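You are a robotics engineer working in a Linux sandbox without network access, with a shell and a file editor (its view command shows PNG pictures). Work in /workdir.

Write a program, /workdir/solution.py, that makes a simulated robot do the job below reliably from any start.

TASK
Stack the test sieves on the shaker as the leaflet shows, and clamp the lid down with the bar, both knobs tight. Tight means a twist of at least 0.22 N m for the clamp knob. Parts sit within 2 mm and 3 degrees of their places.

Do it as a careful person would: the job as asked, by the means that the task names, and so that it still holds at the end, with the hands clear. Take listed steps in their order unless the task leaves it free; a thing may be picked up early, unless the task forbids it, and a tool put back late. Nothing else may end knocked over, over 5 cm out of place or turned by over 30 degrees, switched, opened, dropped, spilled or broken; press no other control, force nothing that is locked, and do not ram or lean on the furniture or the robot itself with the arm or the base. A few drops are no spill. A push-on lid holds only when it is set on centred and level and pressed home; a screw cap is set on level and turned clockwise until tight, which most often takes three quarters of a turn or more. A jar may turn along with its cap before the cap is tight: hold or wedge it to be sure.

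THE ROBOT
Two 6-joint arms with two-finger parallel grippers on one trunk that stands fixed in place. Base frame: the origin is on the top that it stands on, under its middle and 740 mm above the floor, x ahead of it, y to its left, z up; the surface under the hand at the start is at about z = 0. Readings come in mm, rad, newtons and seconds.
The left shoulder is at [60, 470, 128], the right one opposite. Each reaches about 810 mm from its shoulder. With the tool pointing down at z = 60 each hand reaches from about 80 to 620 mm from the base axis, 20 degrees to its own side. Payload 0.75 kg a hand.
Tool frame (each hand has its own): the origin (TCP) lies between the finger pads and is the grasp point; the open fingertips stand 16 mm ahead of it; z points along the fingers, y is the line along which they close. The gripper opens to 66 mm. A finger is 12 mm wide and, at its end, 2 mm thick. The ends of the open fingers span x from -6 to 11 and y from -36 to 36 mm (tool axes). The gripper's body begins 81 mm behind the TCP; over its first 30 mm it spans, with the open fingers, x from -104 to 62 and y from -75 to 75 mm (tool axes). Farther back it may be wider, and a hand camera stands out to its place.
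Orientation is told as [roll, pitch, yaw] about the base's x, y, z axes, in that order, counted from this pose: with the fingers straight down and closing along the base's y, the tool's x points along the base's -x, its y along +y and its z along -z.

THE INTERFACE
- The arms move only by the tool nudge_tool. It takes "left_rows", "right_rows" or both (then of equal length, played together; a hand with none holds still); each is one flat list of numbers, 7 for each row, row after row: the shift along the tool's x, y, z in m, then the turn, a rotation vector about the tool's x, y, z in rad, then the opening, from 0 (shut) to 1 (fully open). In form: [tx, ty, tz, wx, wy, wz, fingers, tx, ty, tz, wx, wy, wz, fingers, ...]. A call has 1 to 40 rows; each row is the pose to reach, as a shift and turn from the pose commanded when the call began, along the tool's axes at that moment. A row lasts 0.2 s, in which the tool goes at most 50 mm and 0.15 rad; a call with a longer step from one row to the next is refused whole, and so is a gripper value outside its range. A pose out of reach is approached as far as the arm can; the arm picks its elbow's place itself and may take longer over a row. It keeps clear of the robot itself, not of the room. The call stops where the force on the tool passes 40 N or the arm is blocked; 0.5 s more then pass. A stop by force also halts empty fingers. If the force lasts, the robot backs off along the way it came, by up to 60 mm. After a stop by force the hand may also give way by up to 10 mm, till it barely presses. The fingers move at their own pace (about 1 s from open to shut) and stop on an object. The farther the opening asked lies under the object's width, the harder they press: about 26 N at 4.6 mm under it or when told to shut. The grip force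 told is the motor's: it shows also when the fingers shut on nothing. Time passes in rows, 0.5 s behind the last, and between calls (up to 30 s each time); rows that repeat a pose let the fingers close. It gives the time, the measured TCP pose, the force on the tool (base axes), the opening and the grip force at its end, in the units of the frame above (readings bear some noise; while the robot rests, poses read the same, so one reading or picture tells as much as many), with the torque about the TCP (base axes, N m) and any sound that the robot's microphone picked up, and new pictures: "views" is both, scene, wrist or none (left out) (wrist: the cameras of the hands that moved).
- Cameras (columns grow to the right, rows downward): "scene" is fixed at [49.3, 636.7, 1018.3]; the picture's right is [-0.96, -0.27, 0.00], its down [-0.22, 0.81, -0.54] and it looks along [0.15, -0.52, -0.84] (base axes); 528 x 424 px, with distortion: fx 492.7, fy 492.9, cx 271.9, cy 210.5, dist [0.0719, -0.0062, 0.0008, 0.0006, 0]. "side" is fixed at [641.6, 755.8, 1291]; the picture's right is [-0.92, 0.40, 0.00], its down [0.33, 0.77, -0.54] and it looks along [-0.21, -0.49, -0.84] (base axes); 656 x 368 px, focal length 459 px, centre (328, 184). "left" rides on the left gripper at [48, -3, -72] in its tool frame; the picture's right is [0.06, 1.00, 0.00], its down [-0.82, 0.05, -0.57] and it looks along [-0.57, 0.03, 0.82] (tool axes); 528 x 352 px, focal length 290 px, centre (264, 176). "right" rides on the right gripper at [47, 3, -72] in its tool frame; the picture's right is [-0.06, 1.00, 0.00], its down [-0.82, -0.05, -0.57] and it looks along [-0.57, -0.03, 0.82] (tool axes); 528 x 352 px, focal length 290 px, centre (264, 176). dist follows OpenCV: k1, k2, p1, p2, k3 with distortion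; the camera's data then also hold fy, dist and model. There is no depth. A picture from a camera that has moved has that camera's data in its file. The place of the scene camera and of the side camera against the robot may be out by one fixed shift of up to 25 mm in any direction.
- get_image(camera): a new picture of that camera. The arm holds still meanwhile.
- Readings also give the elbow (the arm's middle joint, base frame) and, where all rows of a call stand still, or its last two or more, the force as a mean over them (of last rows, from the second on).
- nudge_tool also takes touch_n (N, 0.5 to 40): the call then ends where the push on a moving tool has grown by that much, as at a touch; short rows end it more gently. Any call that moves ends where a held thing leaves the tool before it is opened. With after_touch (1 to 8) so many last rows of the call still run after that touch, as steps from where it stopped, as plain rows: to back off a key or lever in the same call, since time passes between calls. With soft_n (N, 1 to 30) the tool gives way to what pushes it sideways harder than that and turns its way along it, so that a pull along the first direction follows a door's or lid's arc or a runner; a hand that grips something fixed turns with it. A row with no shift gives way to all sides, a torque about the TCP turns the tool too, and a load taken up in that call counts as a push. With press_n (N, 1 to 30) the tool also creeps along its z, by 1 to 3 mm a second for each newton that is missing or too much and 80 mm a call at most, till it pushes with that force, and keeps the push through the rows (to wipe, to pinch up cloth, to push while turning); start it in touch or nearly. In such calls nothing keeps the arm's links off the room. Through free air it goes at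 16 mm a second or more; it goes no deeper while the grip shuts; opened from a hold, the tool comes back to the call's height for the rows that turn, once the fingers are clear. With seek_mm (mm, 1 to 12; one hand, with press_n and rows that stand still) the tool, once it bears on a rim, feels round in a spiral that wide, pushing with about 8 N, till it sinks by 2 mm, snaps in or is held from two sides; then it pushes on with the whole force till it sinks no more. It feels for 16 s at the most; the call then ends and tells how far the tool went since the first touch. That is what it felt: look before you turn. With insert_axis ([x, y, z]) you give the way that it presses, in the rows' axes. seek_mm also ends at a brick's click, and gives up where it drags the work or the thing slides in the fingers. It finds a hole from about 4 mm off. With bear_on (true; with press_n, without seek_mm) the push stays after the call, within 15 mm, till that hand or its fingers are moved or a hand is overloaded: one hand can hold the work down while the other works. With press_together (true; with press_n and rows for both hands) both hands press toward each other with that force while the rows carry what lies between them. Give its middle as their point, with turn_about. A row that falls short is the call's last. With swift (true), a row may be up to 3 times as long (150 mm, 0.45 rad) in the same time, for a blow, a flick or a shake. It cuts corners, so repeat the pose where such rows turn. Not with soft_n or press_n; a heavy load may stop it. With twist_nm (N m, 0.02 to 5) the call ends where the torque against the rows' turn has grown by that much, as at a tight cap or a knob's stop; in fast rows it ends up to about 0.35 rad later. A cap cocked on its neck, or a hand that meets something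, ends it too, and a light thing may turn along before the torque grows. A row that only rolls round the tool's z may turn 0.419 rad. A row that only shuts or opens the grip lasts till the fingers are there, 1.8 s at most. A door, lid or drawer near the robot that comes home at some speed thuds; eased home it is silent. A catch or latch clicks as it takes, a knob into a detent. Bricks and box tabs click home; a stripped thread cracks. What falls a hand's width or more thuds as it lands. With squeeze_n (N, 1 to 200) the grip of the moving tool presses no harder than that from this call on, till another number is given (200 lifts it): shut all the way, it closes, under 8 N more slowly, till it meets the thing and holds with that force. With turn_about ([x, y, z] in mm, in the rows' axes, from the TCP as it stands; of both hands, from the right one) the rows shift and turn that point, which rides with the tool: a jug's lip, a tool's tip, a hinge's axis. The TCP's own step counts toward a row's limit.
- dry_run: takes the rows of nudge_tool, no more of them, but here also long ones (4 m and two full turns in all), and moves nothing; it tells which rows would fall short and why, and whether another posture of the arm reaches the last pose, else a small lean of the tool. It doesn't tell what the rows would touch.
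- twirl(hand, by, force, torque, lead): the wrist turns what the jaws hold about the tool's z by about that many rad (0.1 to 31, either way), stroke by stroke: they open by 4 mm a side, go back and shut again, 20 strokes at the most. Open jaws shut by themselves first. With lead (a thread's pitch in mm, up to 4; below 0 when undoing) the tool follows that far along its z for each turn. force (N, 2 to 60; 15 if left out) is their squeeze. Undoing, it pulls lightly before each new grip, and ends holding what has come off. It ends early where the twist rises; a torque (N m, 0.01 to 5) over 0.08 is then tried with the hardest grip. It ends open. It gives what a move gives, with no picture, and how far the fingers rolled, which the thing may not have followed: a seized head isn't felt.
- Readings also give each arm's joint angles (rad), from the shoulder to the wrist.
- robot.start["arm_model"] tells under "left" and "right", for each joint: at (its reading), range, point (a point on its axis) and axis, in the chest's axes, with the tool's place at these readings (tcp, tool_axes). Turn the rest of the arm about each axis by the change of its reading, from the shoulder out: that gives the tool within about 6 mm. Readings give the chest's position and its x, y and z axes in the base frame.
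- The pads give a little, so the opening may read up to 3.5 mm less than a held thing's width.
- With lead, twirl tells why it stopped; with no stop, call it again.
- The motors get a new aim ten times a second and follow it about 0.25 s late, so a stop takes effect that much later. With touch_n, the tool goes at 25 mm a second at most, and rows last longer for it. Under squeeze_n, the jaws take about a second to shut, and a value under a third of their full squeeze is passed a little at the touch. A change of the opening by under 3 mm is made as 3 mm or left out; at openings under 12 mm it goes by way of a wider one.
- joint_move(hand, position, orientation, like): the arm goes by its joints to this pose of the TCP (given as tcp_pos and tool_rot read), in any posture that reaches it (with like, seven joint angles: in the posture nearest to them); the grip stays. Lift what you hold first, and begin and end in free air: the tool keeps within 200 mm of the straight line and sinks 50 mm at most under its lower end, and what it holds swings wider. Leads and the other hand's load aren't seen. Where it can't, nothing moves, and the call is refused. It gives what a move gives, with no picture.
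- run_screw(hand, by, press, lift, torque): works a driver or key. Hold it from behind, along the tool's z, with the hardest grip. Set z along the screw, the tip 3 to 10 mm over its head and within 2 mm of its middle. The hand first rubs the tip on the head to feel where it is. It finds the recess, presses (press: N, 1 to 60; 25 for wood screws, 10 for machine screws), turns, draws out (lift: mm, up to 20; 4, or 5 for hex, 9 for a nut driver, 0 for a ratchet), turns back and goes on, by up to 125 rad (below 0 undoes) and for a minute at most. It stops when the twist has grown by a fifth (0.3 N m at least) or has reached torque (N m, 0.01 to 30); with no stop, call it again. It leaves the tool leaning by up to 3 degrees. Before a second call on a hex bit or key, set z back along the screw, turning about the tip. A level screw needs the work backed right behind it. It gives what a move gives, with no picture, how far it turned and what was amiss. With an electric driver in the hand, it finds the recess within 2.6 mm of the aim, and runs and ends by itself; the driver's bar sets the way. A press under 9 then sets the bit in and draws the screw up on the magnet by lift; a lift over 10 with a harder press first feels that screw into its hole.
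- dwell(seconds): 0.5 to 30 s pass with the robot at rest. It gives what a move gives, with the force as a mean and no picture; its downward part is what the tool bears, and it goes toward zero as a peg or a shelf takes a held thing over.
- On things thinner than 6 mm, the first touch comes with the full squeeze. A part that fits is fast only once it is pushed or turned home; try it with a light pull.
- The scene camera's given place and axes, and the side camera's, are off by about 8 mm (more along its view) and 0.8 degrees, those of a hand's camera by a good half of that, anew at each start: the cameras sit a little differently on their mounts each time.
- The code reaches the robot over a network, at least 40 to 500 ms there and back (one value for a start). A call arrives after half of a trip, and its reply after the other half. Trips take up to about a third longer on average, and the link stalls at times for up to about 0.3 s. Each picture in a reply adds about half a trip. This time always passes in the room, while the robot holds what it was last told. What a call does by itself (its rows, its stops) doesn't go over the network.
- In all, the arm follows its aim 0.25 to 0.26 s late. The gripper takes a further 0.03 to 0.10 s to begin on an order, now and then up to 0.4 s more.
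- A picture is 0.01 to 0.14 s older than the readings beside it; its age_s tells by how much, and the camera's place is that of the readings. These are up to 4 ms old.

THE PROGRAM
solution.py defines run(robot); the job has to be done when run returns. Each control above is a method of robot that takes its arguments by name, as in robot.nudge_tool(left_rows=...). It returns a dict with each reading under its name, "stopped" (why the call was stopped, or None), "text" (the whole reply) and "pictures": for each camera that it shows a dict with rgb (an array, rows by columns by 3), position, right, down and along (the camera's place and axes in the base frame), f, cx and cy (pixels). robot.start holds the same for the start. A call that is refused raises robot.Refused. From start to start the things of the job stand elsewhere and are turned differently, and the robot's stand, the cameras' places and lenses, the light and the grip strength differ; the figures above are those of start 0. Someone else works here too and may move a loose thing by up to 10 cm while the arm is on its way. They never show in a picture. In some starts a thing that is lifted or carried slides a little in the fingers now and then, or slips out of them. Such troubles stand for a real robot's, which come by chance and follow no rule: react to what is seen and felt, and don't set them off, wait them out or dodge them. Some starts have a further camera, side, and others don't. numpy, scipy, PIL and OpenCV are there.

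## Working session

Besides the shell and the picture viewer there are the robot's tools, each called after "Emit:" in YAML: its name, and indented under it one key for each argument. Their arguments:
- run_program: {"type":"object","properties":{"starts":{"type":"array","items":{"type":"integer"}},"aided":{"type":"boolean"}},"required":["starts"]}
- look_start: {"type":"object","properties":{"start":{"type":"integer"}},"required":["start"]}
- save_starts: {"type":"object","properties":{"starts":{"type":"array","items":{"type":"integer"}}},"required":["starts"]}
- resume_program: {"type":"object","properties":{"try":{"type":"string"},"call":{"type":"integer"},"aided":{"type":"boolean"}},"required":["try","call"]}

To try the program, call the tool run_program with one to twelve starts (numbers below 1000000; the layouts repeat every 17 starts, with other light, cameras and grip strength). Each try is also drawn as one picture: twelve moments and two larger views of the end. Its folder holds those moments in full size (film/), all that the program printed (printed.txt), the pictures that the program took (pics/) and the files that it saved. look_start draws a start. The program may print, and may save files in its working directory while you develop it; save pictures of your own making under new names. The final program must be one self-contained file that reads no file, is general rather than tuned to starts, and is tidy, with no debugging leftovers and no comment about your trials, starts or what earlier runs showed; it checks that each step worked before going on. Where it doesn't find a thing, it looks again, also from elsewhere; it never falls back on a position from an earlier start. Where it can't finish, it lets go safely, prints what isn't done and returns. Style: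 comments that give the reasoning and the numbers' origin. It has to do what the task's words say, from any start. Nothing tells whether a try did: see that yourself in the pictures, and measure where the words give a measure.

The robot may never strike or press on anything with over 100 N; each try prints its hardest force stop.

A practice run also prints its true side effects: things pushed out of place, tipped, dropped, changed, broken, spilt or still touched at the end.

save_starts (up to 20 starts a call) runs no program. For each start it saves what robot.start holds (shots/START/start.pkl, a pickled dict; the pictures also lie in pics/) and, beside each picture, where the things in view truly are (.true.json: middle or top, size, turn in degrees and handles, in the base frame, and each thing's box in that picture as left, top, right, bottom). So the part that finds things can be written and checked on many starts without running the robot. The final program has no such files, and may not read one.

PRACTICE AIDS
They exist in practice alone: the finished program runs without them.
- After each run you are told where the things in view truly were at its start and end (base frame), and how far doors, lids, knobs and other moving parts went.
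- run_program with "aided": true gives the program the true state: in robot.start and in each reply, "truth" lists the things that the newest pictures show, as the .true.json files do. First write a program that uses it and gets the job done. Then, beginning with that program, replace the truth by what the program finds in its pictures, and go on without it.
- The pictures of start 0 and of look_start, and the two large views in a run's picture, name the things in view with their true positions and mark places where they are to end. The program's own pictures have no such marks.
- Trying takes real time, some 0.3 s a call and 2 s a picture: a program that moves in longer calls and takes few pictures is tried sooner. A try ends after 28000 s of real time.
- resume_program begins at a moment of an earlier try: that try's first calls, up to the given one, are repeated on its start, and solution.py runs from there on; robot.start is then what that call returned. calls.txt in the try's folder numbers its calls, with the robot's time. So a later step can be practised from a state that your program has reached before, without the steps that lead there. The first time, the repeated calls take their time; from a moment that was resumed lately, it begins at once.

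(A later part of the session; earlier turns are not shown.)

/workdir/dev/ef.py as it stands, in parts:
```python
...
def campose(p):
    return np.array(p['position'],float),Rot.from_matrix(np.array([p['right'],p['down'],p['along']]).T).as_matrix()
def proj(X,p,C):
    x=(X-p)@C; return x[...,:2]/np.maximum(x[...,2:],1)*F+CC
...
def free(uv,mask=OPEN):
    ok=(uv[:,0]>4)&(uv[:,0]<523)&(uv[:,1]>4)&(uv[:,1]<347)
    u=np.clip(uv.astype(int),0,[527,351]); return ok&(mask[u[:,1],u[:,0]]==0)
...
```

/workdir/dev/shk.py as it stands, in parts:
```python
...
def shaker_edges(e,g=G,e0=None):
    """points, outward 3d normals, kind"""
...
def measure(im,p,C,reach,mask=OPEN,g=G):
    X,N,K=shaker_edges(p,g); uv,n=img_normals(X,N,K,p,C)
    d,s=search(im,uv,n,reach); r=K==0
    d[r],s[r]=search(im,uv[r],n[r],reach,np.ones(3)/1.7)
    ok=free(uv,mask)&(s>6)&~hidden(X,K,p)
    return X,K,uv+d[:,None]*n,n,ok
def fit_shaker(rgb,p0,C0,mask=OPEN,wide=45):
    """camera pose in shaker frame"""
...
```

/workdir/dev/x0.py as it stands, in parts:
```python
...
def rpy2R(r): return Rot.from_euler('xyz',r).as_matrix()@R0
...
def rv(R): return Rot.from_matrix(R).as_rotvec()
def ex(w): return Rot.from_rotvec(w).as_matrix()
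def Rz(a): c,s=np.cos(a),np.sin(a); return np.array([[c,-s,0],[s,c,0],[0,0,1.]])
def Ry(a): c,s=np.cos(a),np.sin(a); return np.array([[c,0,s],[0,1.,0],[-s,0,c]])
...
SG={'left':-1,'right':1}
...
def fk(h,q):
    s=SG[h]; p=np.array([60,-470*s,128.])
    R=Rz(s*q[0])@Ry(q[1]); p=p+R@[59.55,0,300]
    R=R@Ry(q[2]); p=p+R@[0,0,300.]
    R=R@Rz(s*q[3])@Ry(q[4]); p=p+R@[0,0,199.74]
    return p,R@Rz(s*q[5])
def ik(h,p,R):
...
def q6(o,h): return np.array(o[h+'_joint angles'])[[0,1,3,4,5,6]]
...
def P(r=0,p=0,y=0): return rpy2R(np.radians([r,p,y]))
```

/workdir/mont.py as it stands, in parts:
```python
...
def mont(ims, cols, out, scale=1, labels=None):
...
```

Emit:
run_program:
  starts: [0,14]

```text
start 0: the program ran to its end; ended at 201 s after 86 calls; force stops 0; side effects: none; picture: runs/005_start0/film.png
truly, at the start (base frame, mm): sieve pan middle [235.0, -206.0, 14.0], turned 29.0 degrees; test sieve middle [119.0, 222.0, 14.0], turned -82.0 degrees; test sieve middle [91.0, -292.0, 14.0], turned -44.0 degrees; test sieve middle [502.0, 436.0, 14.0], turned 64.0 degrees; test sieve middle [120.0, -78.0, 14.0], turned 91.0 degrees; test sieve middle [331.0, 388.0, 14.0], turned 166.0 degrees; test sieve middle [486.0, -55.0, 14.0], turned -175.0 degrees; sieve lid middle [444.0, -384.0, 13.0], turned -140.0 degrees; clamp bar middle [428.0, -215.0, 20.0], turned -105.0 degrees; clamp knob middle [460.0, 38.0, 10.0], turned 22.0 degrees; clamp knob middle [288.0, 201.0, 10.0], turned -38.0 degrees; bar rest middle [428.0, -215.0, 7.0], turned -105.0 degrees
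truly, at the end (base frame, mm): sieve pan middle [235.0, -206.0, 14.0], turned 29.0 degrees; test sieve middle [119.0, 222.0, 14.0], turned -82.0 degrees; test sieve middle [91.0, -292.0, 14.0], turned -44.0 degrees; test sieve middle [502.0, 436.0, 14.0], turned 64.0 degrees; test sieve middle [120.0, -78.0, 14.0], turned 91.0 degrees; test sieve middle [331.0, 388.0, 14.0], turned 166.0 degrees; test sieve middle [486.0, -55.0, 14.0], turned -175.0 degrees; sieve lid middle [444.0, -384.0, 13.0], turned -140.0 degrees; clamp bar middle [428.0, -215.0, 20.0], turned -105.0 degrees; clamp knob middle [460.0, 38.0, 10.0], turned 22.0 degrees; clamp knob middle [288.0, 201.0, 10.0], turned -38.0 degrees; bar rest middle [428.0, -215.0, 7.0], turned -105.0 degrees
20.471 -75.278 282.338] err [ 1.129  0.178 -3.238] rot [-0.059  0.742 -0.36 ] F [10.0, 14.0, 8.1] w 66.1 0.0 None []
s right t 162.7 cmd [320.471 -75.278 282.338] err [ 0.829 -0.122 -2.738] rot [-0.053  0.804  0.103] F [-1.6, -3.6, -7.6] w 66.1 0.1 None []
s right t 164.7 cmd [ 318.794 -133.253  291.704] err [ 0.506  0.153 -1.204] rot [0.145 0.628 0.019] F [11.5, 13.8, 9.9] w 66.1 0.0 None []
s right t 166.8 cmd [329.075 -78.292 285.75 ] err [-0.075 -4.208  9.25 ] rot [ 1.372 -0.103 -0.395] F [-14.1, -19.3, -16.1] w 66.1 0.0 None []
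s right t 169.0 cmd [322.741 -90.585 290.773] err [ 2.059  0.985 -3.173] rot [-0.056  0.807  0.078] F [15.2, 18.3, 13.4] w 66.1 0.0 None []
s right t 171.4 cmd [217.813 -82.399 294.761] err [0.587 0.099 0.939] rot [ 0.041 -0.021 -0.172] F [5.4, 14.0, 8.4] w 66.1 0.1 None []
s right t 173.6 cmd [275.533 -55.851 291.191] err [-2.233 -2.949 10.209] rot [ 1.205 -0.263 -0.195] F [-10.8, -21.2, -15.9] w 66.1 0.0 None []
s right t 176.6 cmd [196.226  29.12  281.427] err [  4.774 -10.72   11.273] rot [-0.204 -0.233  5.013] F [-4.1, -21.2, -11.0] w 66.1 0.0 None [('right hand out of reach, approached as far as the arm can', "row 11 (row 11: the arm would meet the robot's body; short by 8.0 mm and 0.087 rad)")]
s right t 181.8 cmd [314.75  -70.761 289.761] err [  0.55    5.961 -13.061] rot [-0.951  0.927 -0.127] F [8.2, 15.2, 7.3] w 66.1 0.0 None []
 right t 183.3 cmd [314.75  -70.761 309.761] err [-1.95   0.861 -2.261] rot [ 0.262  0.231 -0.124] F [-9.4, -16.0, -14.4] w 66.1 0.0 None []
s right t 184.8 cmd [314.75  -70.761 289.761] err [  1.05    5.361 -12.561] rot [-1.032  0.824  0.155] F [10.6, 19.4, 12.7] w 66.1 0.1 None []
 right t 186.6 cmd [314.75  -70.761 289.761] err [  1.35    5.561 -12.261] rot [-0.849  0.728 -0.124] F [7.9, 12.3, 5.3] w 66.1 0.0 None []
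s right t 188.5 cmd [314.75  -70.761 289.761] err [  2.25    5.061 -12.061] rot [-0.907  0.57  -0.489] F [5.6, 9.7, 3.9] w 66.1 0.0 None []
 right t 190.3 cmd [314.75  -70.761 289.761] err [  1.75    5.061 -12.061] rot [-0.819  0.658 -0.302] F [6.6, 11.9, 5.4] w 66.1 0.2 None []
s right t 192.2 cmd [314.75  -70.761 289.761] err [  2.05    5.161 -11.961] rot [-0.86   0.463 -0.036] F [4.5, 7.2, 0.6] w 66.1 0.1 None []
s right t 197.1 cmd [285.198 -17.926 275.75 ] err [  1.102   5.426 -11.65 ] rot [-0.916  0.638 -0.041] F [8.6, 15.5, 7.2] w 66.1 0.0 None []
 right t 200.9 cmd [ 300. -400.  330.] err [ 1.6  3.5 -4.8] rot [ 0.861  0.398 -0.404] F [9.9, 4.6, 8.0] w 66.1 0.0 None []

start 14: the program ran to its end; ended at 183 s after 86 calls; force stops 0; side effects: none; picture: runs/005_start14/film.png
truly, at the start (base frame, mm): sieve pan middle [379.0, -224.0, 14.0], turned -93.0 degrees; test sieve middle [188.0, 160.0, 14.0], turned 155.0 degrees; test sieve middle [144.0, -145.0, 14.0], turned -122.0 degrees; test sieve middle [422.0, 275.0, 14.0], turned -171.0 degrees; test sieve middle [265.0, -160.0, 14.0], turned -98.0 degrees; test sieve middle [263.0, 447.0, 14.0], turned 162.0 degrees; test sieve middle [291.0, 281.0, 14.0], turned -77.0 degrees; sieve lid middle [223.0, -417.0, 13.0], turned 57.0 degrees; clamp bar middle [511.0, -353.0, 6.0], turned 161.0 degrees; clamp knob middle [510.0, 324.0, 10.0], turned -67.0 degrees; clamp knob middle [97.0, 187.0, 10.0], turned 6.0 degrees; bar rest middle [463.0, -230.0, 7.0], turned -90.0 degrees; leaflet middle [617.0, -36.0, 133.0], turned -92.0 degrees
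truly, at the end (base frame, mm): sieve pan middle [379.0, -224.0, 14.0], turned -93.0 degrees; test sieve middle [188.0, 160.0, 14.0], turned 155.0 degrees; test sieve middle [144.0, -145.0, 14.0], turned -122.0 degrees; test sieve middle [422.0, 275.0, 14.0], turned -171.0 degrees; test sieve middle [265.0, -160.0, 14.0], turned -98.0 degrees; test sieve middle [263.0, 447.0, 14.0], turned 162.0 degrees; test sieve middle [291.0, 281.0, 14.0], turned -77.0 degrees; sieve lid middle [223.0, -417.0, 13.0], turned 57.0 degrees; clamp bar middle [511.0, -353.0, 6.0], turned 161.0 degrees; clamp knob middle [510.0, 324.0, 10.0], turned -67.0 degrees; clamp knob middle [97.0, 187.0, 10.0], turned 6.0 degrees; bar rest middle [463.0, -230.0, 7.0], turned -90.0 degrees
 cmd [320.471 -75.278 282.338] err [ 2.229  0.878 -5.438] rot [-0.182  0.874 -0.405] F [9.1, 12.7, 6.0] w 66.0 0.1 None []
s right t 148.0 cmd [320.471 -75.278 282.338] err [ 2.129  0.878 -4.938] rot [-0.102  0.74   0.097] F [2.5, 3.0, -3.2] w 66.0 0.1 None []
s right t 149.8 cmd [ 318.794 -133.253  291.704] err [ 0.906  1.053 -3.104] rot [0.158 0.795 0.345] F [10.4, 12.4, 8.5] w 66.0 0.1 None []
s right t 151.6 cmd [329.075 -78.292 285.75 ] err [ 0.225 -4.108  7.55 ] rot [ 1.362  0.067 -0.5  ] F [-10.5, -17.1, -12.5] w 66.0 0.1 None []
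s right t 153.6 cmd [322.741 -90.585 290.773] err [ 2.159  1.285 -5.173] rot [-0.222  0.683  0.402] F [13.2, 17.7, 10.9] w 66.0 0.0 None []
s right t 155.8 cmd [217.813 -82.399 294.761] err [ 0.187  1.499 -0.561] rot [0.197 0.123 0.143] F [3.2, 8.0, 2.0] w 66.0 0.1 None []
s right t 157.8 cmd [275.533 -55.851 291.191] err [-1.633 -3.149  8.609] rot [ 1.302 -0.325 -0.367] F [-9.2, -18.0, -13.3] w 66.0 0.0 None []
s right t 160.6 cmd [196.226  29.12  281.427] err [ 5.274 -8.32  10.573] rot [ 0.068 -0.059  5.042] F [-4.7, -20.9, -13.2] w 66.0 0.1 None [('right hand out of reach, approached as far as the arm can', "row 11 (row 11: the arm would meet the robot's body; short by 8.0 mm and 0.087 rad)")]
s right t 165.5 cmd [314.75  -70.761 289.761] err [  0.65    4.061 -13.061] rot [-1.344  0.555 -0.37 ] F [9.7, 17.3, 8.8] w 66.0 0.1 None []
 right t 166.7 cmd [314.75  -70.761 309.761] err [-1.75  -0.639  0.439] rot [ 0.072 -0.174 -0.369] F [-9.8, -14.8, -12.7] w 66.0 0.1 None []
s right t 168.1 cmd [314.75  -70.761 289.761] err [  0.85    4.361 -12.061] rot [-1.345  0.552 -0.083] F [9.7, 17.5, 10.2] w 66.0 0.2 None []
 right t 169.7 cmd [314.75  -70.761 289.761] err [  1.05    4.061 -12.461] rot [-1.231  0.554  0.263] F [9.6, 17.4, 9.2] w 66.0 0.1 None []
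s right t 171.4 cmd [314.75  -70.761 289.761] err [  1.25    3.361 -12.361] rot [-1.187  0.629 -0.483] F [7.3, 12.1, 5.6] w 66.0 0.2 None []
 right t 173.0 cmd [314.75  -70.761 289.761] err [  1.45    3.061 -12.261] rot [-1.142  0.677 -0.478] F [8.1, 12.0, 5.6] w 66.0 0.0 None []
s right t 174.8 cmd [314.75  -70.761 289.761] err [  1.75    2.661 -12.761] rot [-1.321  0.498  0.086] F [8.5, 15.1, 7.4] w 66.0 0.0 None []
s right t 179.3 cmd [285.198 -17.926 275.75 ] err [-0.198  2.226 -5.55 ] rot [-0.733  0.3   -0.014] F [-8.1, -12.7, -9.5] w 66.0 0.0 None []
 right t 182.9 cmd [ 300. -400.  330.] err [ 0.8 -0.4 -3.2] rot [ 0.516  0.515 -0.174] F [9.2, 4.4, 6.2] w 66.0 0.1 None []
```

```bash
cd /workdir; cat > dev/cal0.py <<'E'
from shk import *
from multiprocessing import Pool
def one(a):
    h,o=a
    p,C=campose(o['pictures'][h]); O=np.array([327,20,42.])
    p1,C1,sc,n=fit_shaker(o['pictures'][h]['rgb'],p-O,C)
    return dict(h=h,q=q6(o,h),tcp=np.array(o[h+'_tcp_pos']),R=rpy2R(o[h+'_tool_rot']),p0=p,C0=C,p=p1+O,C=C1,sc=sc,n=n,rgb=o['pictures'][h]['rgb'],F=o[h+'_force'],T=o[h+'_ft_torque'])
for run in sys.argv[1:]:
    L=pickle.load(open(f'runs/{run}/log.pkl','rb'))
    jobs=[('left' if 'left_rows' in k else 'right',o) for n,k,o in L if n.endswith(':s')]
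    with Pool(2) as P: D=P.map(one,jobs)
    pickle.dump(D,open(f'tmp/cal_{run}.pkl','wb'))
    if run.endswith('t0'):
      for d in D[:14]+D[31:45]: print(d['h'][0],d['sc'],d['n'],(d['p']-d['p0']).round(1),np.degrees(rv(d['C']@d['C0'].T)).round(1),d['q'].round(2))
E
time python3 dev/cal0.py 005_start0 005_start14
```

```text
l 240 269 [-10.8  -5.1   2.3] [ 2.6 -4.2  0.5] [ 1.02  0.42  0.73 -0.08  2.06 -0.29]
l 258 279 [-9.1 -4.8  6.3] [ 2.5 -4.5  0.2] [ 1.11  0.36  0.87 -0.21  1.86 -0.83]
l 209 232 [-8.4 -6.9 -2.6] [ 1.9 -5.3 -1.2] [ 1.33  0.01  1.47 -0.22  1.47  1.04]
l 202 230 [-5.8 -8.6 -1.3] [ 3.1 -3.8 -0.1] [1.   0.27 0.97 0.18 1.82 0.76]
l 227 248 [ -3.7 -11.6  10.8] [ 5.4 -3.5 -0.7] [ 0.76  0.2   1.13  0.17  1.9  -0.55]
l 220 228 [-6.4 -5.4 -3.1] [ 3.1 -4.5 -1.2] [1.   0.1  1.34 0.19 1.62 0.57]
l 256 268 [-5.1 -4.6 -0.3] [ 2.6 -4.7 -1. ] [ 1.12 -0.01  1.43 -0.04  1.6   0.26]
l 246 262 [-5.  -4.4 -0. ] [ 2.6 -4.7 -1.1] [ 1.13 -0.01  1.43 -0.04  1.6   0.26]
l 254 264 [-4.9 -4.5 -0.3] [ 2.6 -4.7 -1.1] [ 1.13 -0.01  1.43 -0.04  1.59  0.26]
l 250 263 [-4.7 -4.2 -0.4] [ 2.5 -4.7 -1.1] [ 1.13 -0.01  1.43 -0.04  1.59  0.26]
l 238 256 [-7.7 -6.  -1.2] [ 2.7 -4.7 -0.5] [1.1  0.2  1.14 0.01 1.71 0.39]
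l 230 241 [-1.5 -2.   7.1] [ 3.4 -3.6 -0.8] [ 0.81  0.23  1.12 -0.02  1.62 -1.44]
l 199 223 [-13.6  -6.8   1.4] [ 2.3 -4.2  1.2] [ 1.18  0.65  0.4  -0.25  2.12 -0.18]
l 219 247 [ 0.5 -7.9  5.6] [ 2.3 -3.  -0.3] [ 1.23  0.2   1.06 -0.08  1.77  0.86]
r 167 184 [ 2.4 -2.6  5. ] [-0.8  1.8  0.9] [ 0.82  0.65  0.42  0.3   2.01 -0.19]
r 226 239 [ 1.2 -1.9 -0.5] [-0.5  2.3 -0.1] [1.05 0.06 1.33 0.05 1.46 0.39]
r 192 208 [-0.4  2.4  3.7] [-1.3  1.7 -0.2] [ 0.9   0.28  1.02  0.01  1.66 -1.11]
r 204 234 [2.4 0.6 0.6] [-1.   2.3 -0.5] [ 1.2   0.48  0.67 -0.    1.75  1.52]
r 181 205 [ 6.2 -4.4  3.6] [-0.8  2.9  0.3] [ 1.28  0.59  0.5  -0.1   1.98  1.2 ]
r 223 243 [ 2.1 -3.4  0.7] [-0.3  2.2  0.5] [0.95 0.36 0.82 0.18 1.94 0.23]
r 217 240 [ 0.5 -0.8 -0.2] [-1.3  2.2 -0.6] [ 1.34  0.25  1.07 -0.19  1.67  0.8 ]
r 217 252 [ 1.2 -0.5  0.7] [-1.3  2.3 -0.7] [ 1.34  0.25  1.07 -0.19  1.67  0.8 ]
r 219 244 [ 0.1 -0.7 -0.1] [-1.3  2.1 -0.7] [ 1.34  0.25  1.07 -0.19  1.67  0.81]
r 216 250 [ 0.5 -0.5  0.6] [-1.3  2.2 -0.8] [ 1.34  0.25  1.07 -0.19  1.67  0.81]
r 232 243 [ 1.4 -3.8 -1.2] [-0.4  1.9 -0. ] [ 1.04  0.4   0.77 -0.12  1.8  -1.02]
r 223 254 [ 0.2 -1.9 -0.9] [-1.1  2.1 -0.4] [ 1.3   0.09  1.28 -0.11  1.55  0.62]
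r 225 258 [ 0.9 -2.5  2.2] [-0.2  2.2  0.3] [0.98 0.33 0.89 0.24 1.73 1.11]
r 204 221 [ 1.6 -2.4  0.8] [-0.6  2.3  0.2] [1.07 0.29 0.98 0.13 1.74 0.81]
real	0m8.331s
user	0m14.666s
sys	0m0.552s
```

```bash
cd /workdir; cat > dev/cal1.py <<'E'
from shk import *
MOUNT={'left':(np.array([47.5,-3,-72.05]),np.array([[.06,.998,0],[-.817,.049,-.574],[-.574,.034,.819]]).T),'right':(np.array([47.5,2.5,-70.55]),np.array([[-.06,.998,0],[-.817,-.049,-.574],[-.574,-.034,.819]]).T)}
MOUNT={h:(p,Rot.from_matrix(C).as_matrix()) for h,(p,C) in MOUNT.items()}
def grav(h,q):
    def U(q):
        s=SG[h]; p=np.zeros(3); R=Rz(s*q[0])@Ry(q[1]); u=.8*(R@[5,0,200])[2]; p=p+R@[59.55,0,300]
        R=R@Ry(q[2]); u+=.32*(p+R@[0,0,105])[2]+.41*(p+R@[0,0,250])[2]; p=p+R@[0,0,300.]
        R=R@Rz(s*q[3])@Ry(q[4]); u+=.115*(p+R@[0,0,46])[2]; R=R@Rz(s*q[5]); u+=.85*(p+R@[-17,0,110])[2]
        return u*9.81e-3
    return np.array([(U(q+1e-4*e)-U(q-1e-4*e))/2e-4 for e in np.eye(6)])
for run in sys.argv[1:]:
  D=pickle.load(open(f'tmp/cal_{run}.pkl','rb'))
  for h in ('left','right'):
    d=[x for x in D if x['h']==h and x['sc']>.75*x['n']]
    for x in d:
        q=ik(h,x['tcp'],x['R']); x['qq']=(q+x['q'])/2 if q is not None else x['q']; x['g']=grav(h,x['q'])
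    for model in ('off','off+g','off+g+gain'):
        def res(v,raw=False):
            r=[]
            for x in d:
                dq=v[:6].copy()
                if 'g' in model.split('+'): dq-=v[15:21]*x['g']
                if 'gain' in model: dq+=v[21:27]*(x['qq']-[1,.3,1,0,1.7,0])
                p,R=fk(h,x['qq']+dq); mp,mC=MOUNT[h]
                pc=p+R@(mp+v[6:9]); C=R@ex(v[9:12])@mC
                O=np.array([327,20,42.]); po=Rz(v[14])@(x['p']-O)+O+[v[12],v[13],0]; Co=Rz(v[14])@x['C']
                # error of the shaker's centre as seen, and of the attitude
                e=(Co.T@(O+[v[12],v[13],0]-po))-(C.T@(O+[v[12],v[13],0]-pc))
                r.append(np.r_[e,np.degrees(rv(Co@C.T))*5])
            if raw: return np.array(r)
            return np.r_[np.ravel(r),v[:6]/.1,v[6:9]/5,v[9:12]/.01,v[12:14]/3,v[14]/.01,v[15:21]/.05,v[21:]/.05]
        s=least_squares(res,np.zeros(27)); v=s.x
        print(run,h,model,len(d),'rms',np.sqrt((res(v,True)**2).mean(0))/[1,1,1,5,5,5])
        print('   off',np.degrees(v[:6]).round(2),'mount',v[6:9].round(1),np.degrees(v[9:12]).round(2),'sh',v[12:14].round(1),np.degrees(v[14]).round(2))
        if model!='off': print('   g',np.degrees(v[15:21]).round(2),'gain',v[21:].round(3))
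E
python3 dev/cal1.py 005_start0 005_start14
```

```text
005_start0 left off 31 rms [0.461 0.845 1.181 0.44  0.338 0.157]
   off [ 2.04  0.73 -0.63 -5.03  0.22  0.18] mount [ 2.5 -3.8 -3.8] [-0.38  0.1   0.04] sh [-0.2  1.6] -0.19
005_start0 left off+g 31 rms [0.408 0.894 1.095 0.432 0.337 0.152]
   off [ 2.06  1.38 -1.98 -5.04  0.56  0.18] mount [ 2.3 -3.7 -3.1] [-0.38  0.08  0.04] sh [0.4 0.6] -0.18
   g [-0.   -0.06  0.19  0.18 -0.27  0.76] gain [0. 0. 0. 0. 0. 0.]
005_start0 left off+g+gain 31 rms [0.408 0.836 1.042 0.429 0.333 0.139]
   off [ 2.06  4.81 -5.83 -5.04  0.64  0.17] mount [ 1.7 -3.6 -3.1] [-0.39 -0.16  0.04] sh [ 0.9 -0.2] -0.18
   g [ 0.   -0.5   1.02  2.08  0.29  1.83] gain [-0.001  0.053  0.008  0.032  0.022  0.   ]
005_start0 right off 31 rms [0.293 0.557 1.03  0.545 0.21  0.185]
   off [-0.85  0.01 -0.08  1.79  1.48 -0.03] mount [-0.3  1.  -0.3] [ 0.15  0.37 -0.01] sh [-1.2 -0.9] -0.2
005_start0 right off+g 31 rms [0.291 0.483 0.945 0.536 0.218 0.176]
   off [-0.82  0.76 -0.4   1.76  1.82  0.04] mount [-0.4  1.   1. ] [ 0.13  0.31 -0.01] sh [-1.2 -0.7] -0.24
   g [-0.   -0.08 -0.04  0.31  0.12  1.94] gain [0. 0. 0. 0. 0. 0.]
005_start0 right off+g+gain 31 rms [0.263 0.478 0.921 0.536 0.217 0.167]
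   off [-0.81  2.5  -1.1   1.75  1.76  0.01] mount [0.  0.9 0.1] [ 0.12  0.39 -0.01] sh [-1.3 -1. ] -0.22
   g [-0.   -0.34  0.19 -0.32 -0.69 -0.38] gain [-0.002  0.017 -0.009 -0.012 -0.01   0.001]
005_start14 left off 31 rms [0.416 0.755 1.179 0.478 0.176 0.188]
   off [-0.77 -0.09 -0.44  3.38  0.08  2.41] mount [-6.   4.7  0.1] [ 0.06  0.26 -0.07] sh [ 1.8 -4.4] 0.21
005_start14 left off+g 31 rms [0.468 0.838 1.125 0.447 0.181 0.182]
   off [-0.74  0.84 -0.62  3.36  0.36  2.47] mount [-6.3  4.8  1.5] [ 0.08  0.24 -0.07] sh [ 2.5 -5.5] 0.23
   g [-0.   -0.09 -0.13  0.2   0.69  1.78] gain [0. 0. 0. 0. 0. 0.]
005_start14 left off+g+gain 31 rms [0.472 0.842 1.118 0.449 0.18  0.173]
   off [-0.74  2.13 -1.59  3.35  0.49  2.51] mount [-6.5  4.9  2.2] [ 0.09  0.19 -0.07] sh [ 2.3 -5.3] 0.24
   g [ 0.   -0.28  0.08  0.5   0.7   0.94] gain [0.004 0.021 0.002 0.006 0.003 0.002]
005_start14 right off 31 rms [0.265 0.456 0.98  0.507 0.303 0.17 ]
   off [ 1.5   0.19 -0.38 -4.01 -0.51 -5.89] mount [-3.1  0.7  0.7] [ 0.3   0.2  -0.07] sh [ 0.5 -1. ] 0.3
005_start14 right off+g 31 rms [0.256 0.407 0.897 0.499 0.32  0.158]
   off [ 1.55  1.08 -1.52 -4.04 -0.3  -5.73] mount [-3.3  0.9  0.6] [ 0.3   0.2  -0.07] sh [0.9 0.6] 0.18
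   g [-0.   -0.06  0.11 -0.12  0.14  0.3 ] gain [0. 0. 0. 0. 0. 0.]
005_start14 right off+g+gain 31 rms [0.272 0.42  0.84  0.499 0.318 0.152]
   off [ 1.53  0.34  0.22 -4.04 -0.19 -5.73] mount [-3.5  0.9  1.7] [ 0.3   0.18 -0.07] sh [ 0.4 -0.4] 0.19
   g [ 0.    0.   -0.25  0.05  0.09 -2.44] gain [ 0.006 -0.007  0.001  0.004 -0.006  0.002]
```

```bash
cd /workdir; python3 - <<'E'
import re
s=open('dev/cal1.py').read()
s=s.replace("('off','off+g','off+g+gain')","('off','off+b')").replace("if 'gain' in model: dq+=v[21:27]*(x['qq']-[1,.3,1,0,1.7,0])","if 'b' in model: dq-=v[21:27]*np.tanh(x['g']/.02)")
s+='''
        if model=='off':
            import matplotlib; matplotlib.use('Agg'); import matplotlib.pyplot as plt
            if 'fig' not in globals(): fig,ax=plt.subplots(4,3,figsize=(13,9)); row=0
            r=res(v,True); J=[]
            for x,e in zip(d,r):
                R=fk(h,x['qq'])[1]; Jw=np.array([rv(fk(h,x['qq']+1e-4*k)[1]@R.T)/1e-4 for k in np.eye(6)[3:]]).T
                J.append(np.linalg.solve(Jw,e[3:]/5))
            J=np.array(J); g=np.array([x['g'] for x in d])
            for k in range(3): ax[row,k].plot(g[:,3+k],J[:,k],'o')
            row+=1; plt.tight_layout(); plt.savefig('tmp/a.png',dpi=75)
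'''
open('dev/cal2.py','w').write(s)
E
python3 dev/cal2.py 005_start0 005_start14
```

```text
005_start0 left off 31 rms [0.461 0.845 1.181 0.44  0.338 0.157]
   off [ 2.04  0.73 -0.63 -5.03  0.22  0.18] mount [ 2.5 -3.8 -3.8] [-0.38  0.1   0.04] sh [-0.2  1.6] -0.19Traceback (most recent call last):
  File "/workdir/dev/cal2.py", line 38, in <module>
    import matplotlib; matplotlib.use('Agg'); import matplotlib.pyplot as plt
    ^^^^^^^^^^^^^^^^^
ModuleNotFoundError: No module named 'matplotlib'
```

```bash
cd /workdir; python3 - <<'E'
s=open('dev/cal2.py').read()
a=s.index("            import matplotlib"); 
s=s[:a]+'''
            r=res(v,True); J=[]
            for x,e in zip(d,r):
                R=fk(h,x['qq'])[1]; Jw=np.array([rv(fk(h,x['qq']+1e-4*k)[1]@R.T)/1e-4 for k in np.eye(6)[3:]]).T
                J.append(np.linalg.solve(Jw,e[3:]/5))
            J=np.array(J); g=np.array([x['g'] for x in d])
            for k in range(3): PL.append((g[:,3+k],J[:,k]))
ims=[]
for a,b in PL:
    im=np.full((150,330,3),255,np.uint8); cv2.line(im,(165,0),(165,150),(200,200,200)); cv2.line(im,(0,75),(330,75),(200,200,200)); cv2.rectangle(im,(0,0),(329,149),(0,0,0))
    for u,w in zip(a,b): cv2.circle(im,(int(165+u/abs(a).max()*150),int(75-w*60)),3,(255,0,0),-1)
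    cv2.putText(im,'%.2f'%abs(a).max(),(290,140),0,.4,(0,0,0)); ims.append(im)
mont(ims,3,'tmp/a.png')
'''
s=s.replace("for run in sys.argv","PL=[]\nfor run in sys.argv")
open('dev/cal2.py','w').write(s)
E
python3 dev/cal2.py 005_start0 005_start14 | grep -A2 off+b
```

```text
005_start0 left off+b 31 rms [0.44  0.909 1.145 0.428 0.336 0.157]
   off [ 2.05  0.46 -0.48 -5.03  2.81  0.17] mount [ 2.6 -3.8 -3. ] [-0.39  0.09  0.04] sh [-0.7  2.4] -0.19
   g [-0. -0.  0. -0.  0.  0.] gain [ 0.     0.002 -0.002  0.001 -0.043  0.   ]
--
005_start0 right off+b 31 rms [0.286 0.535 1.015 0.543 0.209 0.182]
   off [-0.86 -0.12 -0.05  1.8   1.33 -0.08] mount [-0.3  0.9  0.9] [ 0.15  0.32 -0.01] sh [-1.5 -1.8] -0.16
   g [ 0. -0.  0. -0. -0. -0.] gain [ 0.    -0.001 -0.     0.001  0.006  0.001]
--
005_start14 left off+b 31 rms [0.388 0.793 1.172 0.467 0.188 0.182]
   off [-0.78 -0.17 -0.36  3.38  2.79  2.42] mount [-5.9  4.7  0.9] [ 0.05  0.25 -0.07] sh [ 1.4 -3.7] 0.22
   g [ 0.  0. -0.  0.  0.  0.] gain [ 0.    -0.001 -0.002  0.001 -0.045  0.001]
--
005_start14 right off+b 31 rms [0.263 0.449 0.978 0.508 0.303 0.17 ]
   off [ 1.5   0.15 -0.28 -4.01 -0.42 -5.88] mount [-3.1  0.7  0.6] [ 0.3   0.2  -0.07] sh [ 0.5 -1. ] 0.3
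   g [-0. -0.  0. -0.  0. -0.] gain [ 0.     0.001 -0.001  0.    -0.002 -0.   ]
```

View /workdir/tmp/a.png

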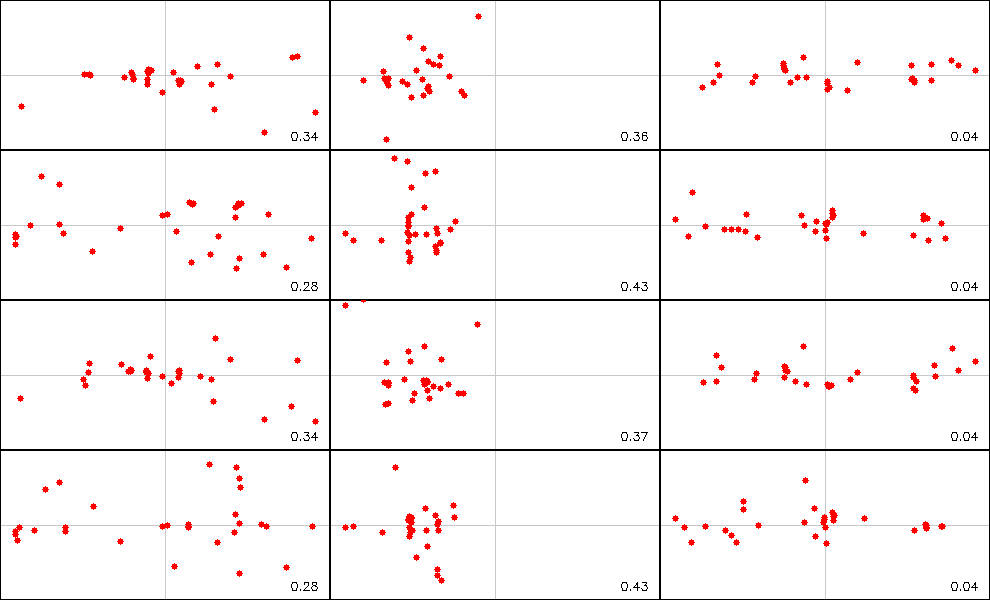

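```bash
cd /workdir; cat > dev/ba2.py <<'E'
from shk import *
import shk
D=[x for r in ('005_start0','005_start14') for x in pickle.load(open(f'tmp/cal_{r}.pkl','rb')) if x['sc']>.8*x['n']]
O=np.array([327,20,42.]); names=[n for n in G if n!='d']; g=dict(G)
for x in D: x['im']=cv2.GaussianBlur(x['rgb'].astype(np.float32),(0,0),0.6); x['P']=x['p']-O
for it in range(5):
    H=np.zeros((len(names),)*2); b=np.zeros(len(names)); keep=[]; allr=[];allK=[]
    for x in D:
        p,C=x['P'],x['C']; X,K,E,n,ok=measure(x['im'],p,C,2,g=g)
        f=lambda X,p,C: ((proj(X,p,C)-E)*n).sum(1)[ok]
        r=f(X,p,C); w=1/(1+(r/.4)**2); allr.append(r); allK.append(K[ok])
        Jg=np.array([(f(shaker_edges(p,dict(g,**{k:g[k]+.01}))[0],p,C)-r)/.01 for k in names]).T
        Jp=np.array([(f(X,p+e*.01,C)-r)/.01 for e in np.eye(3)]+[(f(X,p,ex(e*1e-5)@C)-r)/1e-5 for e in np.eye(3)]).T
        Hp=np.linalg.inv(Jp.T@(Jp*w[:,None])); B=Jg.T@(Jp*w[:,None]); bp=Jp.T@(w*r)
        H+=Jg.T@(Jg*w[:,None])-B@Hp@B.T; b+=Jg.T@(w*r)-B@Hp@bp; keep.append((Hp,B,bp))
    dg=-np.linalg.solve(H+1e-3*np.eye(len(names)),b)
    for k,d in zip(names,dg): g[k]+=d
    for x,(Hp,B,bp) in zip(D,keep):
        d=-Hp@(bp+B.T@dg); x['P']=x['P']+d[:3]; x['C']=ex(d[3:])@x['C']
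    allr=np.concatenate(allr); allK=np.concatenate(allK)
    print({k:round(float(v),2) for k,v in g.items()},[round(float(np.median(abs(allr[allK==k]))),2) for k in range(4)])
E
python3 dev/ba2.py
cat > dev/cal3.py <<'E'
exec(open('dev/cal1.py').read().split('for run in')[0])
for run in sys.argv[1:]:
  D=pickle.load(open(f'tmp/cal_{run}.pkl','rb'))
  L=pickle.load(open(f'runs/{run}/log.pkl','rb'))
  prev={}; hist={'left':np.zeros(6),'right':np.zeros(6)}; j=0; back={'left':np.zeros(6),'right':np.zeros(6)}
  for n,k,o in L:
    for h in ('left','right'):
        q=q6(o,h)
        if h in prev: back[h]=np.clip(back[h]+(q-prev[h]),-.01,.01)
        prev[h]=q
    if n.endswith(':s'):
        h=D[j]['h']; D[j]['dir']=back[h]/.01; D[j]['lag']=ik(h,*k['cmd'][h])-q6(o,h); j+=1
  for h in ('left','right'):
    d=[x for x in D if x['h']==h and x['sc']>.75*x['n']]
    for x in d:
        q=ik(h,x['tcp'],x['R']); x['qq']=(q+x['q'])/2 if q is not None else x['q']; x['g']=grav(h,x['q'])
    def res(v,raw=False):
        r=[]
        for x in d:
            dq=v[:6]-v[15:21]*x['dir']
            p,R=fk(h,x['qq']+dq); mp,mC=MOUNT[h]
            pc=p+R@(mp+v[6:9]); C=R@ex(v[9:12])@mC
            O=np.array([327,20,42.]); po=Rz(v[14])@(x['p']-O)+O+[v[12],v[13],0]; Co=Rz(v[14])@x['C']
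            e=(Co.T@(O+[v[12],v[13],0]-po))-(C.T@(O+[v[12],v[13],0]-pc))
            r.append(np.r_[e,np.degrees(rv(Co@C.T))*5])
        if raw: return np.array(r)
        return np.r_[np.ravel(r),v[:6]/.1,v[6:9]/5,v[9:12]/.01,v[12:14]/3,v[14]/.01,v[15:21]/.05]
    s=least_squares(res,np.zeros(21)); v=s.x
    print(run,h,len(d),'rms',np.sqrt((res(v,True)**2).mean(0))/[1,1,1,5,5,5],'back',np.degrees(v[15:]).round(2))
    lag=np.array([x['lag'] for x in d]); dr=np.array([x['dir'] for x in d])
    print('   lag +',[round(float(np.degrees(np.median(lag[dr[:,k]>.9,k]))),2) for k in range(6)],' -',[round(float(np.degrees(np.median(lag[dr[:,k]<-.9,k]))),2) for k in range(6)])
E
python3 dev/cal3.py 005_start0 005_start14
```

```text
{'a': 54.98, 'b': 94.05, 'd': 78.0, 'H': 186.14, 'ro': 44.55, 'ri': 37.19, 'hr': 6.28, 'rp': 6.93, 'rs': 3.8, 'Hs': 166.0} [0.11, 0.36, 0.15, 0.37]
{'a': 54.98, 'b': 94.07, 'd': 78.0, 'H': 186.19, 'ro': 44.5, 'ri': 37.18, 'hr': 6.37, 'rp': 6.91, 'rs': 3.8, 'Hs': 166.0} [0.1, 0.32, 0.13, 0.37]
{'a': 54.98, 'b': 94.07, 'd': 78.0, 'H': 186.24, 'ro': 44.47, 'ri': 37.18, 'hr': 6.41, 'rp': 6.9, 'rs': 3.8, 'Hs': 166.0} [0.1, 0.31, 0.13, 0.36]
{'a': 54.98, 'b': 94.07, 'd': 78.0, 'H': 186.27, 'ro': 44.47, 'ri': 37.17, 'hr': 6.43, 'rp': 6.89, 'rs': 3.8, 'Hs': 166.0} [0.11, 0.31, 0.12, 0.35]
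{'a': 54.99, 'b': 94.07, 'd': 78.0, 'H': 186.31, 'ro': 44.46, 'ri': 37.17, 'hr': 6.43, 'rp': 6.89, 'rs': 3.8, 'Hs': 166.0} [0.11, 0.3, 0.12, 0.35]
005_start0 left 31 rms [0.448 0.869 1.138 0.437 0.335 0.157] back [-0.01  0.05 -0.   -0.02 -0.03  0.02]
   lag + [-0.22, -0.15, 0.28, 0.78, -0.1, 0.18]  - [-0.5, -1.87, -0.31, 0.54, -0.32, -0.15]
005_start0 right 31 rms [0.349 0.572 1.017 0.541 0.209 0.171] back [ 0.01  0.06  0.05  0.03  0.02 -0.05]
   lag + [0.39, 0.59, 0.07, -0.23, -0.23, 0.31]  - [-0.13, -0.65, 0.26, -0.45, -0.16, -0.2]
005_start14 left 31 rms [0.408 0.775 1.176 0.465 0.185 0.177] back [ 0.01  0.06  0.01  0.04 -0.01 -0.03]
   lag + [-0.3, -0.09, 0.3, 0.87, -0.02, 0.14]  - [-0.55, -1.76, -0.27, 0.74, -0.27, -0.32]
005_start14 right 31 rms [0.371 0.511 0.921 0.495 0.308 0.166] back [0.02 0.07 0.07 0.04 0.05 0.02]
   lag + [0.39, 0.67, 0.17, -0.2, -0.1, 0.38]  - [-0.11, -0.74, -0.11, -0.57, 0.02, -0.27]
```

```bash
cd /workdir; cat > dev/cal4.py <<'E'
exec(open('dev/cal1.py').read().split('for run in')[0])
for run in sys.argv[1:]:
  D=pickle.load(open(f'tmp/cal_{run}.pkl','rb'))
  for h in ('left','right'):
    d=[x for x in D if x['h']==h and x['sc']>.75*x['n']]
    for x in d:
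        q=ik(h,x['tcp'],x['R']); x['qq']=(q+x['q'])/2 if q is not None else x['q']; x['g']=grav(h,x['q'])
    def res(v,raw=False):
        r=[]
        for x in d:
            p,R=fk(h,x['qq']+v[:6]); mp,mC=MOUNT[h]
            pc=p+R@(mp+v[6:9]); C=R@ex(v[9:12])@mC
            O=np.array([327,20,42.]); W=ex(v[15:18]); po=W@(x['p']-O)+O+v[12:15]; Co=W@x['C']
            tp=po-Co@(C.T@(pc-p))
            r.append(np.r_[tp-p,np.degrees(rv(Co@C.T))*5])
        if raw: return np.array(r)
        return np.r_[np.ravel(r),v[:6]/.1,v[6:9]/5,v[9:12]/.01,v[12:15]/3,v[15:18]/.01]
    s=least_squares(res,np.zeros(18)); v=s.x; r=res(v,True)/[1,1,1,5,5,5]
    print(run,h,len(d),'rms',np.sqrt((r**2).mean(0)))
    Fe={}
    for k in range(6):
        q=np.array([x['qq'][k] for x in d]); Fe['q%d'%k]=q; Fe['g%d'%k]=np.array([x['g'][k] for x in d]); Fe['c%d'%k]=np.cos(q); Fe['s%d'%k]=np.sin(q)
    for k in range(3): Fe['F%d'%k]=np.array([x['F'][k] for x in d]); Fe['T%d'%k]=np.array([x['T'][k] for x in d]); Fe['z%d'%k]=np.array([x['R'][k,2] for x in d])
    for c in range(6):
        cc=sorted(((abs(np.corrcoef(f,r[:,c])[0,1]),n) for n,f in Fe.items() if f.std()>1e-6),reverse=True)[:3]
        print('   ',c,[(n,round(float(a),2)) for a,n in cc],end='')
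    print()
    if run.endswith('t0') and h=='right':
        for x,e in zip(d,r): print(x['qq'].round(2),e.round(1),x['sc'])
E
python3 dev/cal4.py 005_start0 005_start14
```

```text
005_start0 left 31 rms [1.442 1.543 2.06  0.437 0.345 0.163]
    0 [('c5', 0.3), ('T1', 0.27), ('F0', 0.22)]    1 [('z2', 0.35), ('g1', 0.28), ('c2', 0.26)]    2 [('s0', 0.36), ('q0', 0.32), ('c0', 0.3)]    3 [('z2', 0.31), ('c2', 0.24), ('g1', 0.24)]    4 [('c5', 0.28), ('T1', 0.26), ('g2', 0.24)]    5 [('g1', 0.81), ('s1', 0.8), ('q1', 0.8)]
005_start0 right 31 rms [0.894 1.997 1.804 0.544 0.22  0.181]
    0 [('s4', 0.46), ('g2', 0.46), ('s2', 0.43)]    1 [('T2', 0.28), ('s4', 0.25), ('c2', 0.23)]    2 [('T2', 0.33), ('c5', 0.31), ('s0', 0.26)]    3 [('T2', 0.27), ('z1', 0.24), ('s0', 0.2)]    4 [('g2', 0.54), ('s2', 0.52), ('q2', 0.5)]    5 [('c5', 0.47), ('q5', 0.44), ('s5', 0.42)]
[ 0.82  0.65  0.43  0.3   2.01 -0.19] [ 0.6 -0.1  1.2 -0.3  0.1  0.1] 167
[1.05 0.06 1.33 0.05 1.46 0.39] [ 0.4 -0.6 -2.   0.2 -0.   0.1] 226
[ 0.9   0.28  1.02  0.01  1.65 -1.11] [-0.7  3.   3.1 -0.9 -0.2 -0. ] 192
[ 1.2   0.48  0.67 -0.01  1.75  1.52] [-0.3  1.7 -0.2 -0.3 -0.1 -0.7] 204
[ 1.29  0.59  0.5  -0.1   1.98  1.2 ] [ 2.2 -1.4  1.8  0.2  0.6  0.1] 181
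[0.95 0.36 0.82 0.18 1.94 0.23] [ 0.3 -1.  -1.8  0.3  0.   0. ] 223
[ 1.33  0.25  1.07 -0.19  1.67  0.8 ] [-1.2  0.5 -0.7 -0.1 -0.2 -0.1] 217
[ 1.34  0.25  1.07 -0.19  1.67  0.8 ] [-0.6  0.9  0.  -0.2 -0.1 -0.2] 217
[ 1.34  0.25  1.07 -0.19  1.67  0.81] [-1.4  0.8 -0.7 -0.1 -0.3 -0.2] 219
[ 1.34  0.25  1.07 -0.19  1.67  0.81] [-1.2  1.  -0.1 -0.1 -0.2 -0.2] 216
[ 1.04  0.4   0.77 -0.12  1.8  -1.02] [ 0.3 -1.1 -0.2  0.3  0.   0.1] 232
[ 1.3   0.09  1.28 -0.11  1.55  0.62] [-1.   0.2 -1.3  0.2 -0.3  0. ] 223
[0.98 0.33 0.89 0.24 1.73 1.11] [-1.  -0.9 -0.6  0.1 -0.1 -0.2] 225
[1.07 0.29 0.98 0.13 1.74 0.81] [-0.5 -0.6 -1.5  0.1 -0.1  0. ] 204
[ 1.27  0.16  1.13 -0.22  1.73 -0.08] [ 0.4  0.3 -1.7  0.  -0.1  0.3] 234
[0.93 0.43 0.76 0.23 1.94 0.1 ] [ 0.7 -1.  -2.3  0.3  0.1  0. ] 206
[ 0.96  0.43  0.79  0.05  1.85 -0.71] [ 0.4 -2.1 -0.6  0.5  0.1  0. ] 220
[ 0.96  0.43  0.79  0.05  1.86 -0.71] [ 0.2 -2.  -1.1  0.6  0.1  0.1] 212
[ 0.96  0.43  0.8   0.05  1.85 -0.71] [ 0.3  3.9  2.8 -1.   0.1  0.1] 210
[ 0.96  0.43  0.8   0.06  1.85 -0.72] [ 0.3 -2.  -0.9  0.6  0.1  0.1] 211
[ 0.84  0.12  1.22  0.15  1.61 -0.62] [ 1.1  4.4  4.6 -1.3  0.2  0.1] 201
[ 0.94  0.48  0.65  0.06  1.97 -0.66] [ 0.3 -1.9 -0.4  0.5  0.1  0. ] 227
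[ 0.9   0.39  0.84  0.16  1.85 -0.3 ] [ 0.5  3.2  3.  -0.9  0.2  0.1] 194
[ 1.27 -0.01  1.4  -0.19  1.41  0.53] [-0.3 -0.1 -1.2  0.  -0.2  0.1] 215
[ 1.13  0.43  0.71 -0.08  1.95  0.08] [ 0.1 -0.2 -2.   0.1 -0.1  0.1] 233
[ 1.34  0.58  0.51 -0.13  1.91  1.45] [ 2.5 -1.4  3.   0.2  0.8  0.2] 197
[ 1.04  0.34  0.96 -0.07  1.68 -0.98] [-0.2 -2.6 -1.   0.7 -0.   0.1] 207
[ 1.03  0.34  0.95 -0.07  1.68 -0.99] [-0.  -2.9 -0.6  0.7  0.   0. ] 210
[ 1.03  0.34  0.96 -0.07  1.67 -0.98] [-0.3 -2.5 -1.2  0.6  0.1  0.1] 216
[ 1.03  0.34  0.96 -0.07  1.67 -0.99] [-0.3  4.3  2.8 -1.2  0.   0. ] 217
[1.03 0.68 0.43 0.24 1.99 1.11] [-1.4  0.2 -0.5 -0.2 -0.2 -0.2] 194
005_start14 left 31 rms [0.715 1.639 1.83  0.489 0.183 0.205]
    0 [('c0', 0.49), ('g3', 0.47), ('q0', 0.46)]    1 [('g1', 0.37), ('z2', 0.34), ('s1', 0.33)]    2 [('s0', 0.48), ('q0', 0.45), ('c0', 0.43)]    3 [('z1', 0.45), ('g1', 0.41), ('s1', 0.39)]    4 [('s4', 0.35), ('c1', 0.33), ('c0', 0.31)]    5 [('q2', 0.64), ('s2', 0.63), ('c2', 0.62)]
005_start14 right 31 rms [1.07  1.858 1.668 0.503 0.287 0.153]
    0 [('c1', 0.48), ('s2', 0.43), ('s4', 0.39)]    1 [('s4', 0.2), ('c2', 0.2), ('q2', 0.2)]    2 [('c5', 0.35), ('c1', 0.24), ('s2', 0.21)]    3 [('z1', 0.21), ('s4', 0.2), ('q4', 0.17)]    4 [('c1', 0.6), ('s2', 0.55), ('q1', 0.49)]    5 [('s5', 0.29), ('c0', 0.26), ('q0', 0.26)]
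```

```bash
cd /workdir; cat > dev/cal5.py <<'E'
exec(open('dev/cal1.py').read().split('for run in')[0])
G.update(ro=44.5,ri=37.2,hr=6.3,rp=6.9,H=186.2)
ims=[]
for run in sys.argv[1:]:
  D=pickle.load(open(f'tmp/cal_{run}.pkl','rb'))
  for h in ('left','right'):
    d=[x for x in D if x['h']==h]
    for x in d:
        mp,mC=MOUNT[h]; R=x['C0']@mC.T; q=ik(h,(x['p0']-R@mp+x['tcp'])/2,R); x['qq']=(2*q+x['q'])/3
        x['g']=grav(h,x['q']); x['im']=cv2.GaussianBlur(x['rgb'].astype(np.float32),(0,0),0.6); x['P']=x['p']-[327,20,42]; x['CC']=x['C']
    def pred(v,x):
        p,R=fk(h,x['qq']+v[:6]-v[18:24]*x['g']); mp,mC=MOUNT[h]; W=ex(v[15:18])
        return W.T@(p+R@(mp+v[6:9])-[327,20,42]-v[12:15]),W.T@R@ex(v[9:12])@mC
    def res(v,raw=False):
        r=[]
        for x in d:
            p,C=pred(v,x); r.append(np.r_[x['CC'].T@x['P']-C.T@p,np.degrees(rv(x['CC']@C.T))*5])
        if raw: return np.array(r)
        return np.r_[np.ravel(r),v[:6]/.1,v[6:9]/5,v[9:12]/.01,v[12:15]/3,v[15:18]/[.001,.001,.01],v[18:]/.02]
    v=np.zeros(24)
    for it in range(3):
        v=least_squares(res,v,loss='cauchy').x
        for x in d:
            p0,C0=pred(v,x); w=np.zeros(6)
            for reach in (2.5,2,1.5):
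                X,K,E,n,ok=measure(x['im'],p0+w[:3],ex(w[3:])@C0,reach)
                f=lambda v: np.r_[((proj(X[ok],p0+v[:3],ex(v[3:])@C0)-E[ok])*n[ok]).sum(1)*np.where(K[ok]==1,.5,1),v[:3]/8,v[3:]/.1]
                w=least_squares(f,w,loss='cauchy',f_scale=reach/4,max_nfev=5,x_scale=[1,1,1,.003,.003,.003]).x
            x['P'],x['CC']=p0+w[:3],ex(w[3:])@C0
    r=res(v,True)/[1,1,1,5,5,5]
    print(run,h,'rms',np.sqrt((r**2).mean(0)),'max',abs(r).max(0))
    print('   off',np.degrees(v[:6]).round(2),'mount',v[6:9].round(1),np.degrees(v[9:12]).round(2),'sh',v[12:15].round(1),np.degrees(v[15:18]).round(2),'g',np.degrees(v[18:]).round(2))
    if run.endswith('t0') and h=='right':
        for x in (d[18],d[3]):
          for P_,C_ in ((x['p']-[327,20,42],x['C']),pred(v,x)):
            im=cv2.resize(x['rgb'],None,fx=3,fy=3,interpolation=cv2.INTER_CUBIC); uv=proj(shaker_edges(P_)[0],P_,C_)
            for q in uv[free(uv)]: cv2.circle(im,tuple(((q*3+1)*16).astype(int)),14,(255,0,255),-1,cv2.LINE_AA,4)
            ims.append(im[:900,450:1150])
mont(ims[:2],2,'tmp/a.png')
E
python3 dev/cal5.py 005_start0 005_start14
```

```text
005_start0 left rms [0.218 0.255 0.229 0.056 0.059 0.102] max [0.86  0.784 0.668 0.221 0.162 0.263]
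   off [ 1.66  1.21 -0.28 -4.67  0.44 -0.12] mount [ 3.5 -1.9 -4.7] [-0.12 -0.05  0.02] sh [-0.4  3.1 -0.3] [-0.01  0.68 -0.14] g [ 0.   -0.03 -0.12  0.05 -0.07  0.15]
005_start0 right rms [0.167 0.182 0.655 0.33  0.067 0.068] max [0.365 0.547 2.766 1.641 0.162 0.172]
   off [-0.96  0.63  0.35  1.93  1.33 -0.22] mount [ 0.4  0.9 -1. ] [ 0.19  0.22 -0.01] sh [-0.5 -0.   0.9] [ 0.01  0.02 -0.14] g [-0.   -0.06 -0.12 -0.28 -0.12 -0.04]
005_start14 left rms [0.245 0.166 0.655 0.13  0.078 0.116] max [1.063 0.44  2.46  0.546 0.16  0.393]
   off [-0.93  0.41  0.18  3.75  0.03  1.97] mount [-4.6  4.6 -1.8] [-0.11  0.09 -0.04] sh [ 1.4 -5.   1.6] [ 0.02 -0.01 -0.12] g [-0.   -0.04 -0.17 -0.36 -0.15  0.07]
005_start14 right rms [0.149 0.241 0.482 0.206 0.144 0.061] max [0.354 0.653 1.9   1.107 0.479 0.151]
   off [ 1.64  0.54 -0.85 -4.18 -0.37 -5.78] mount [-3.  -0.2  0.5] [ 0.12  0.16 -0.03] sh [ 0.4 -0.7  0.4] [-0.   -0.01  0.24] g [-0.   -0.02  0.06 -0.04  0.11 -0.  ]
```

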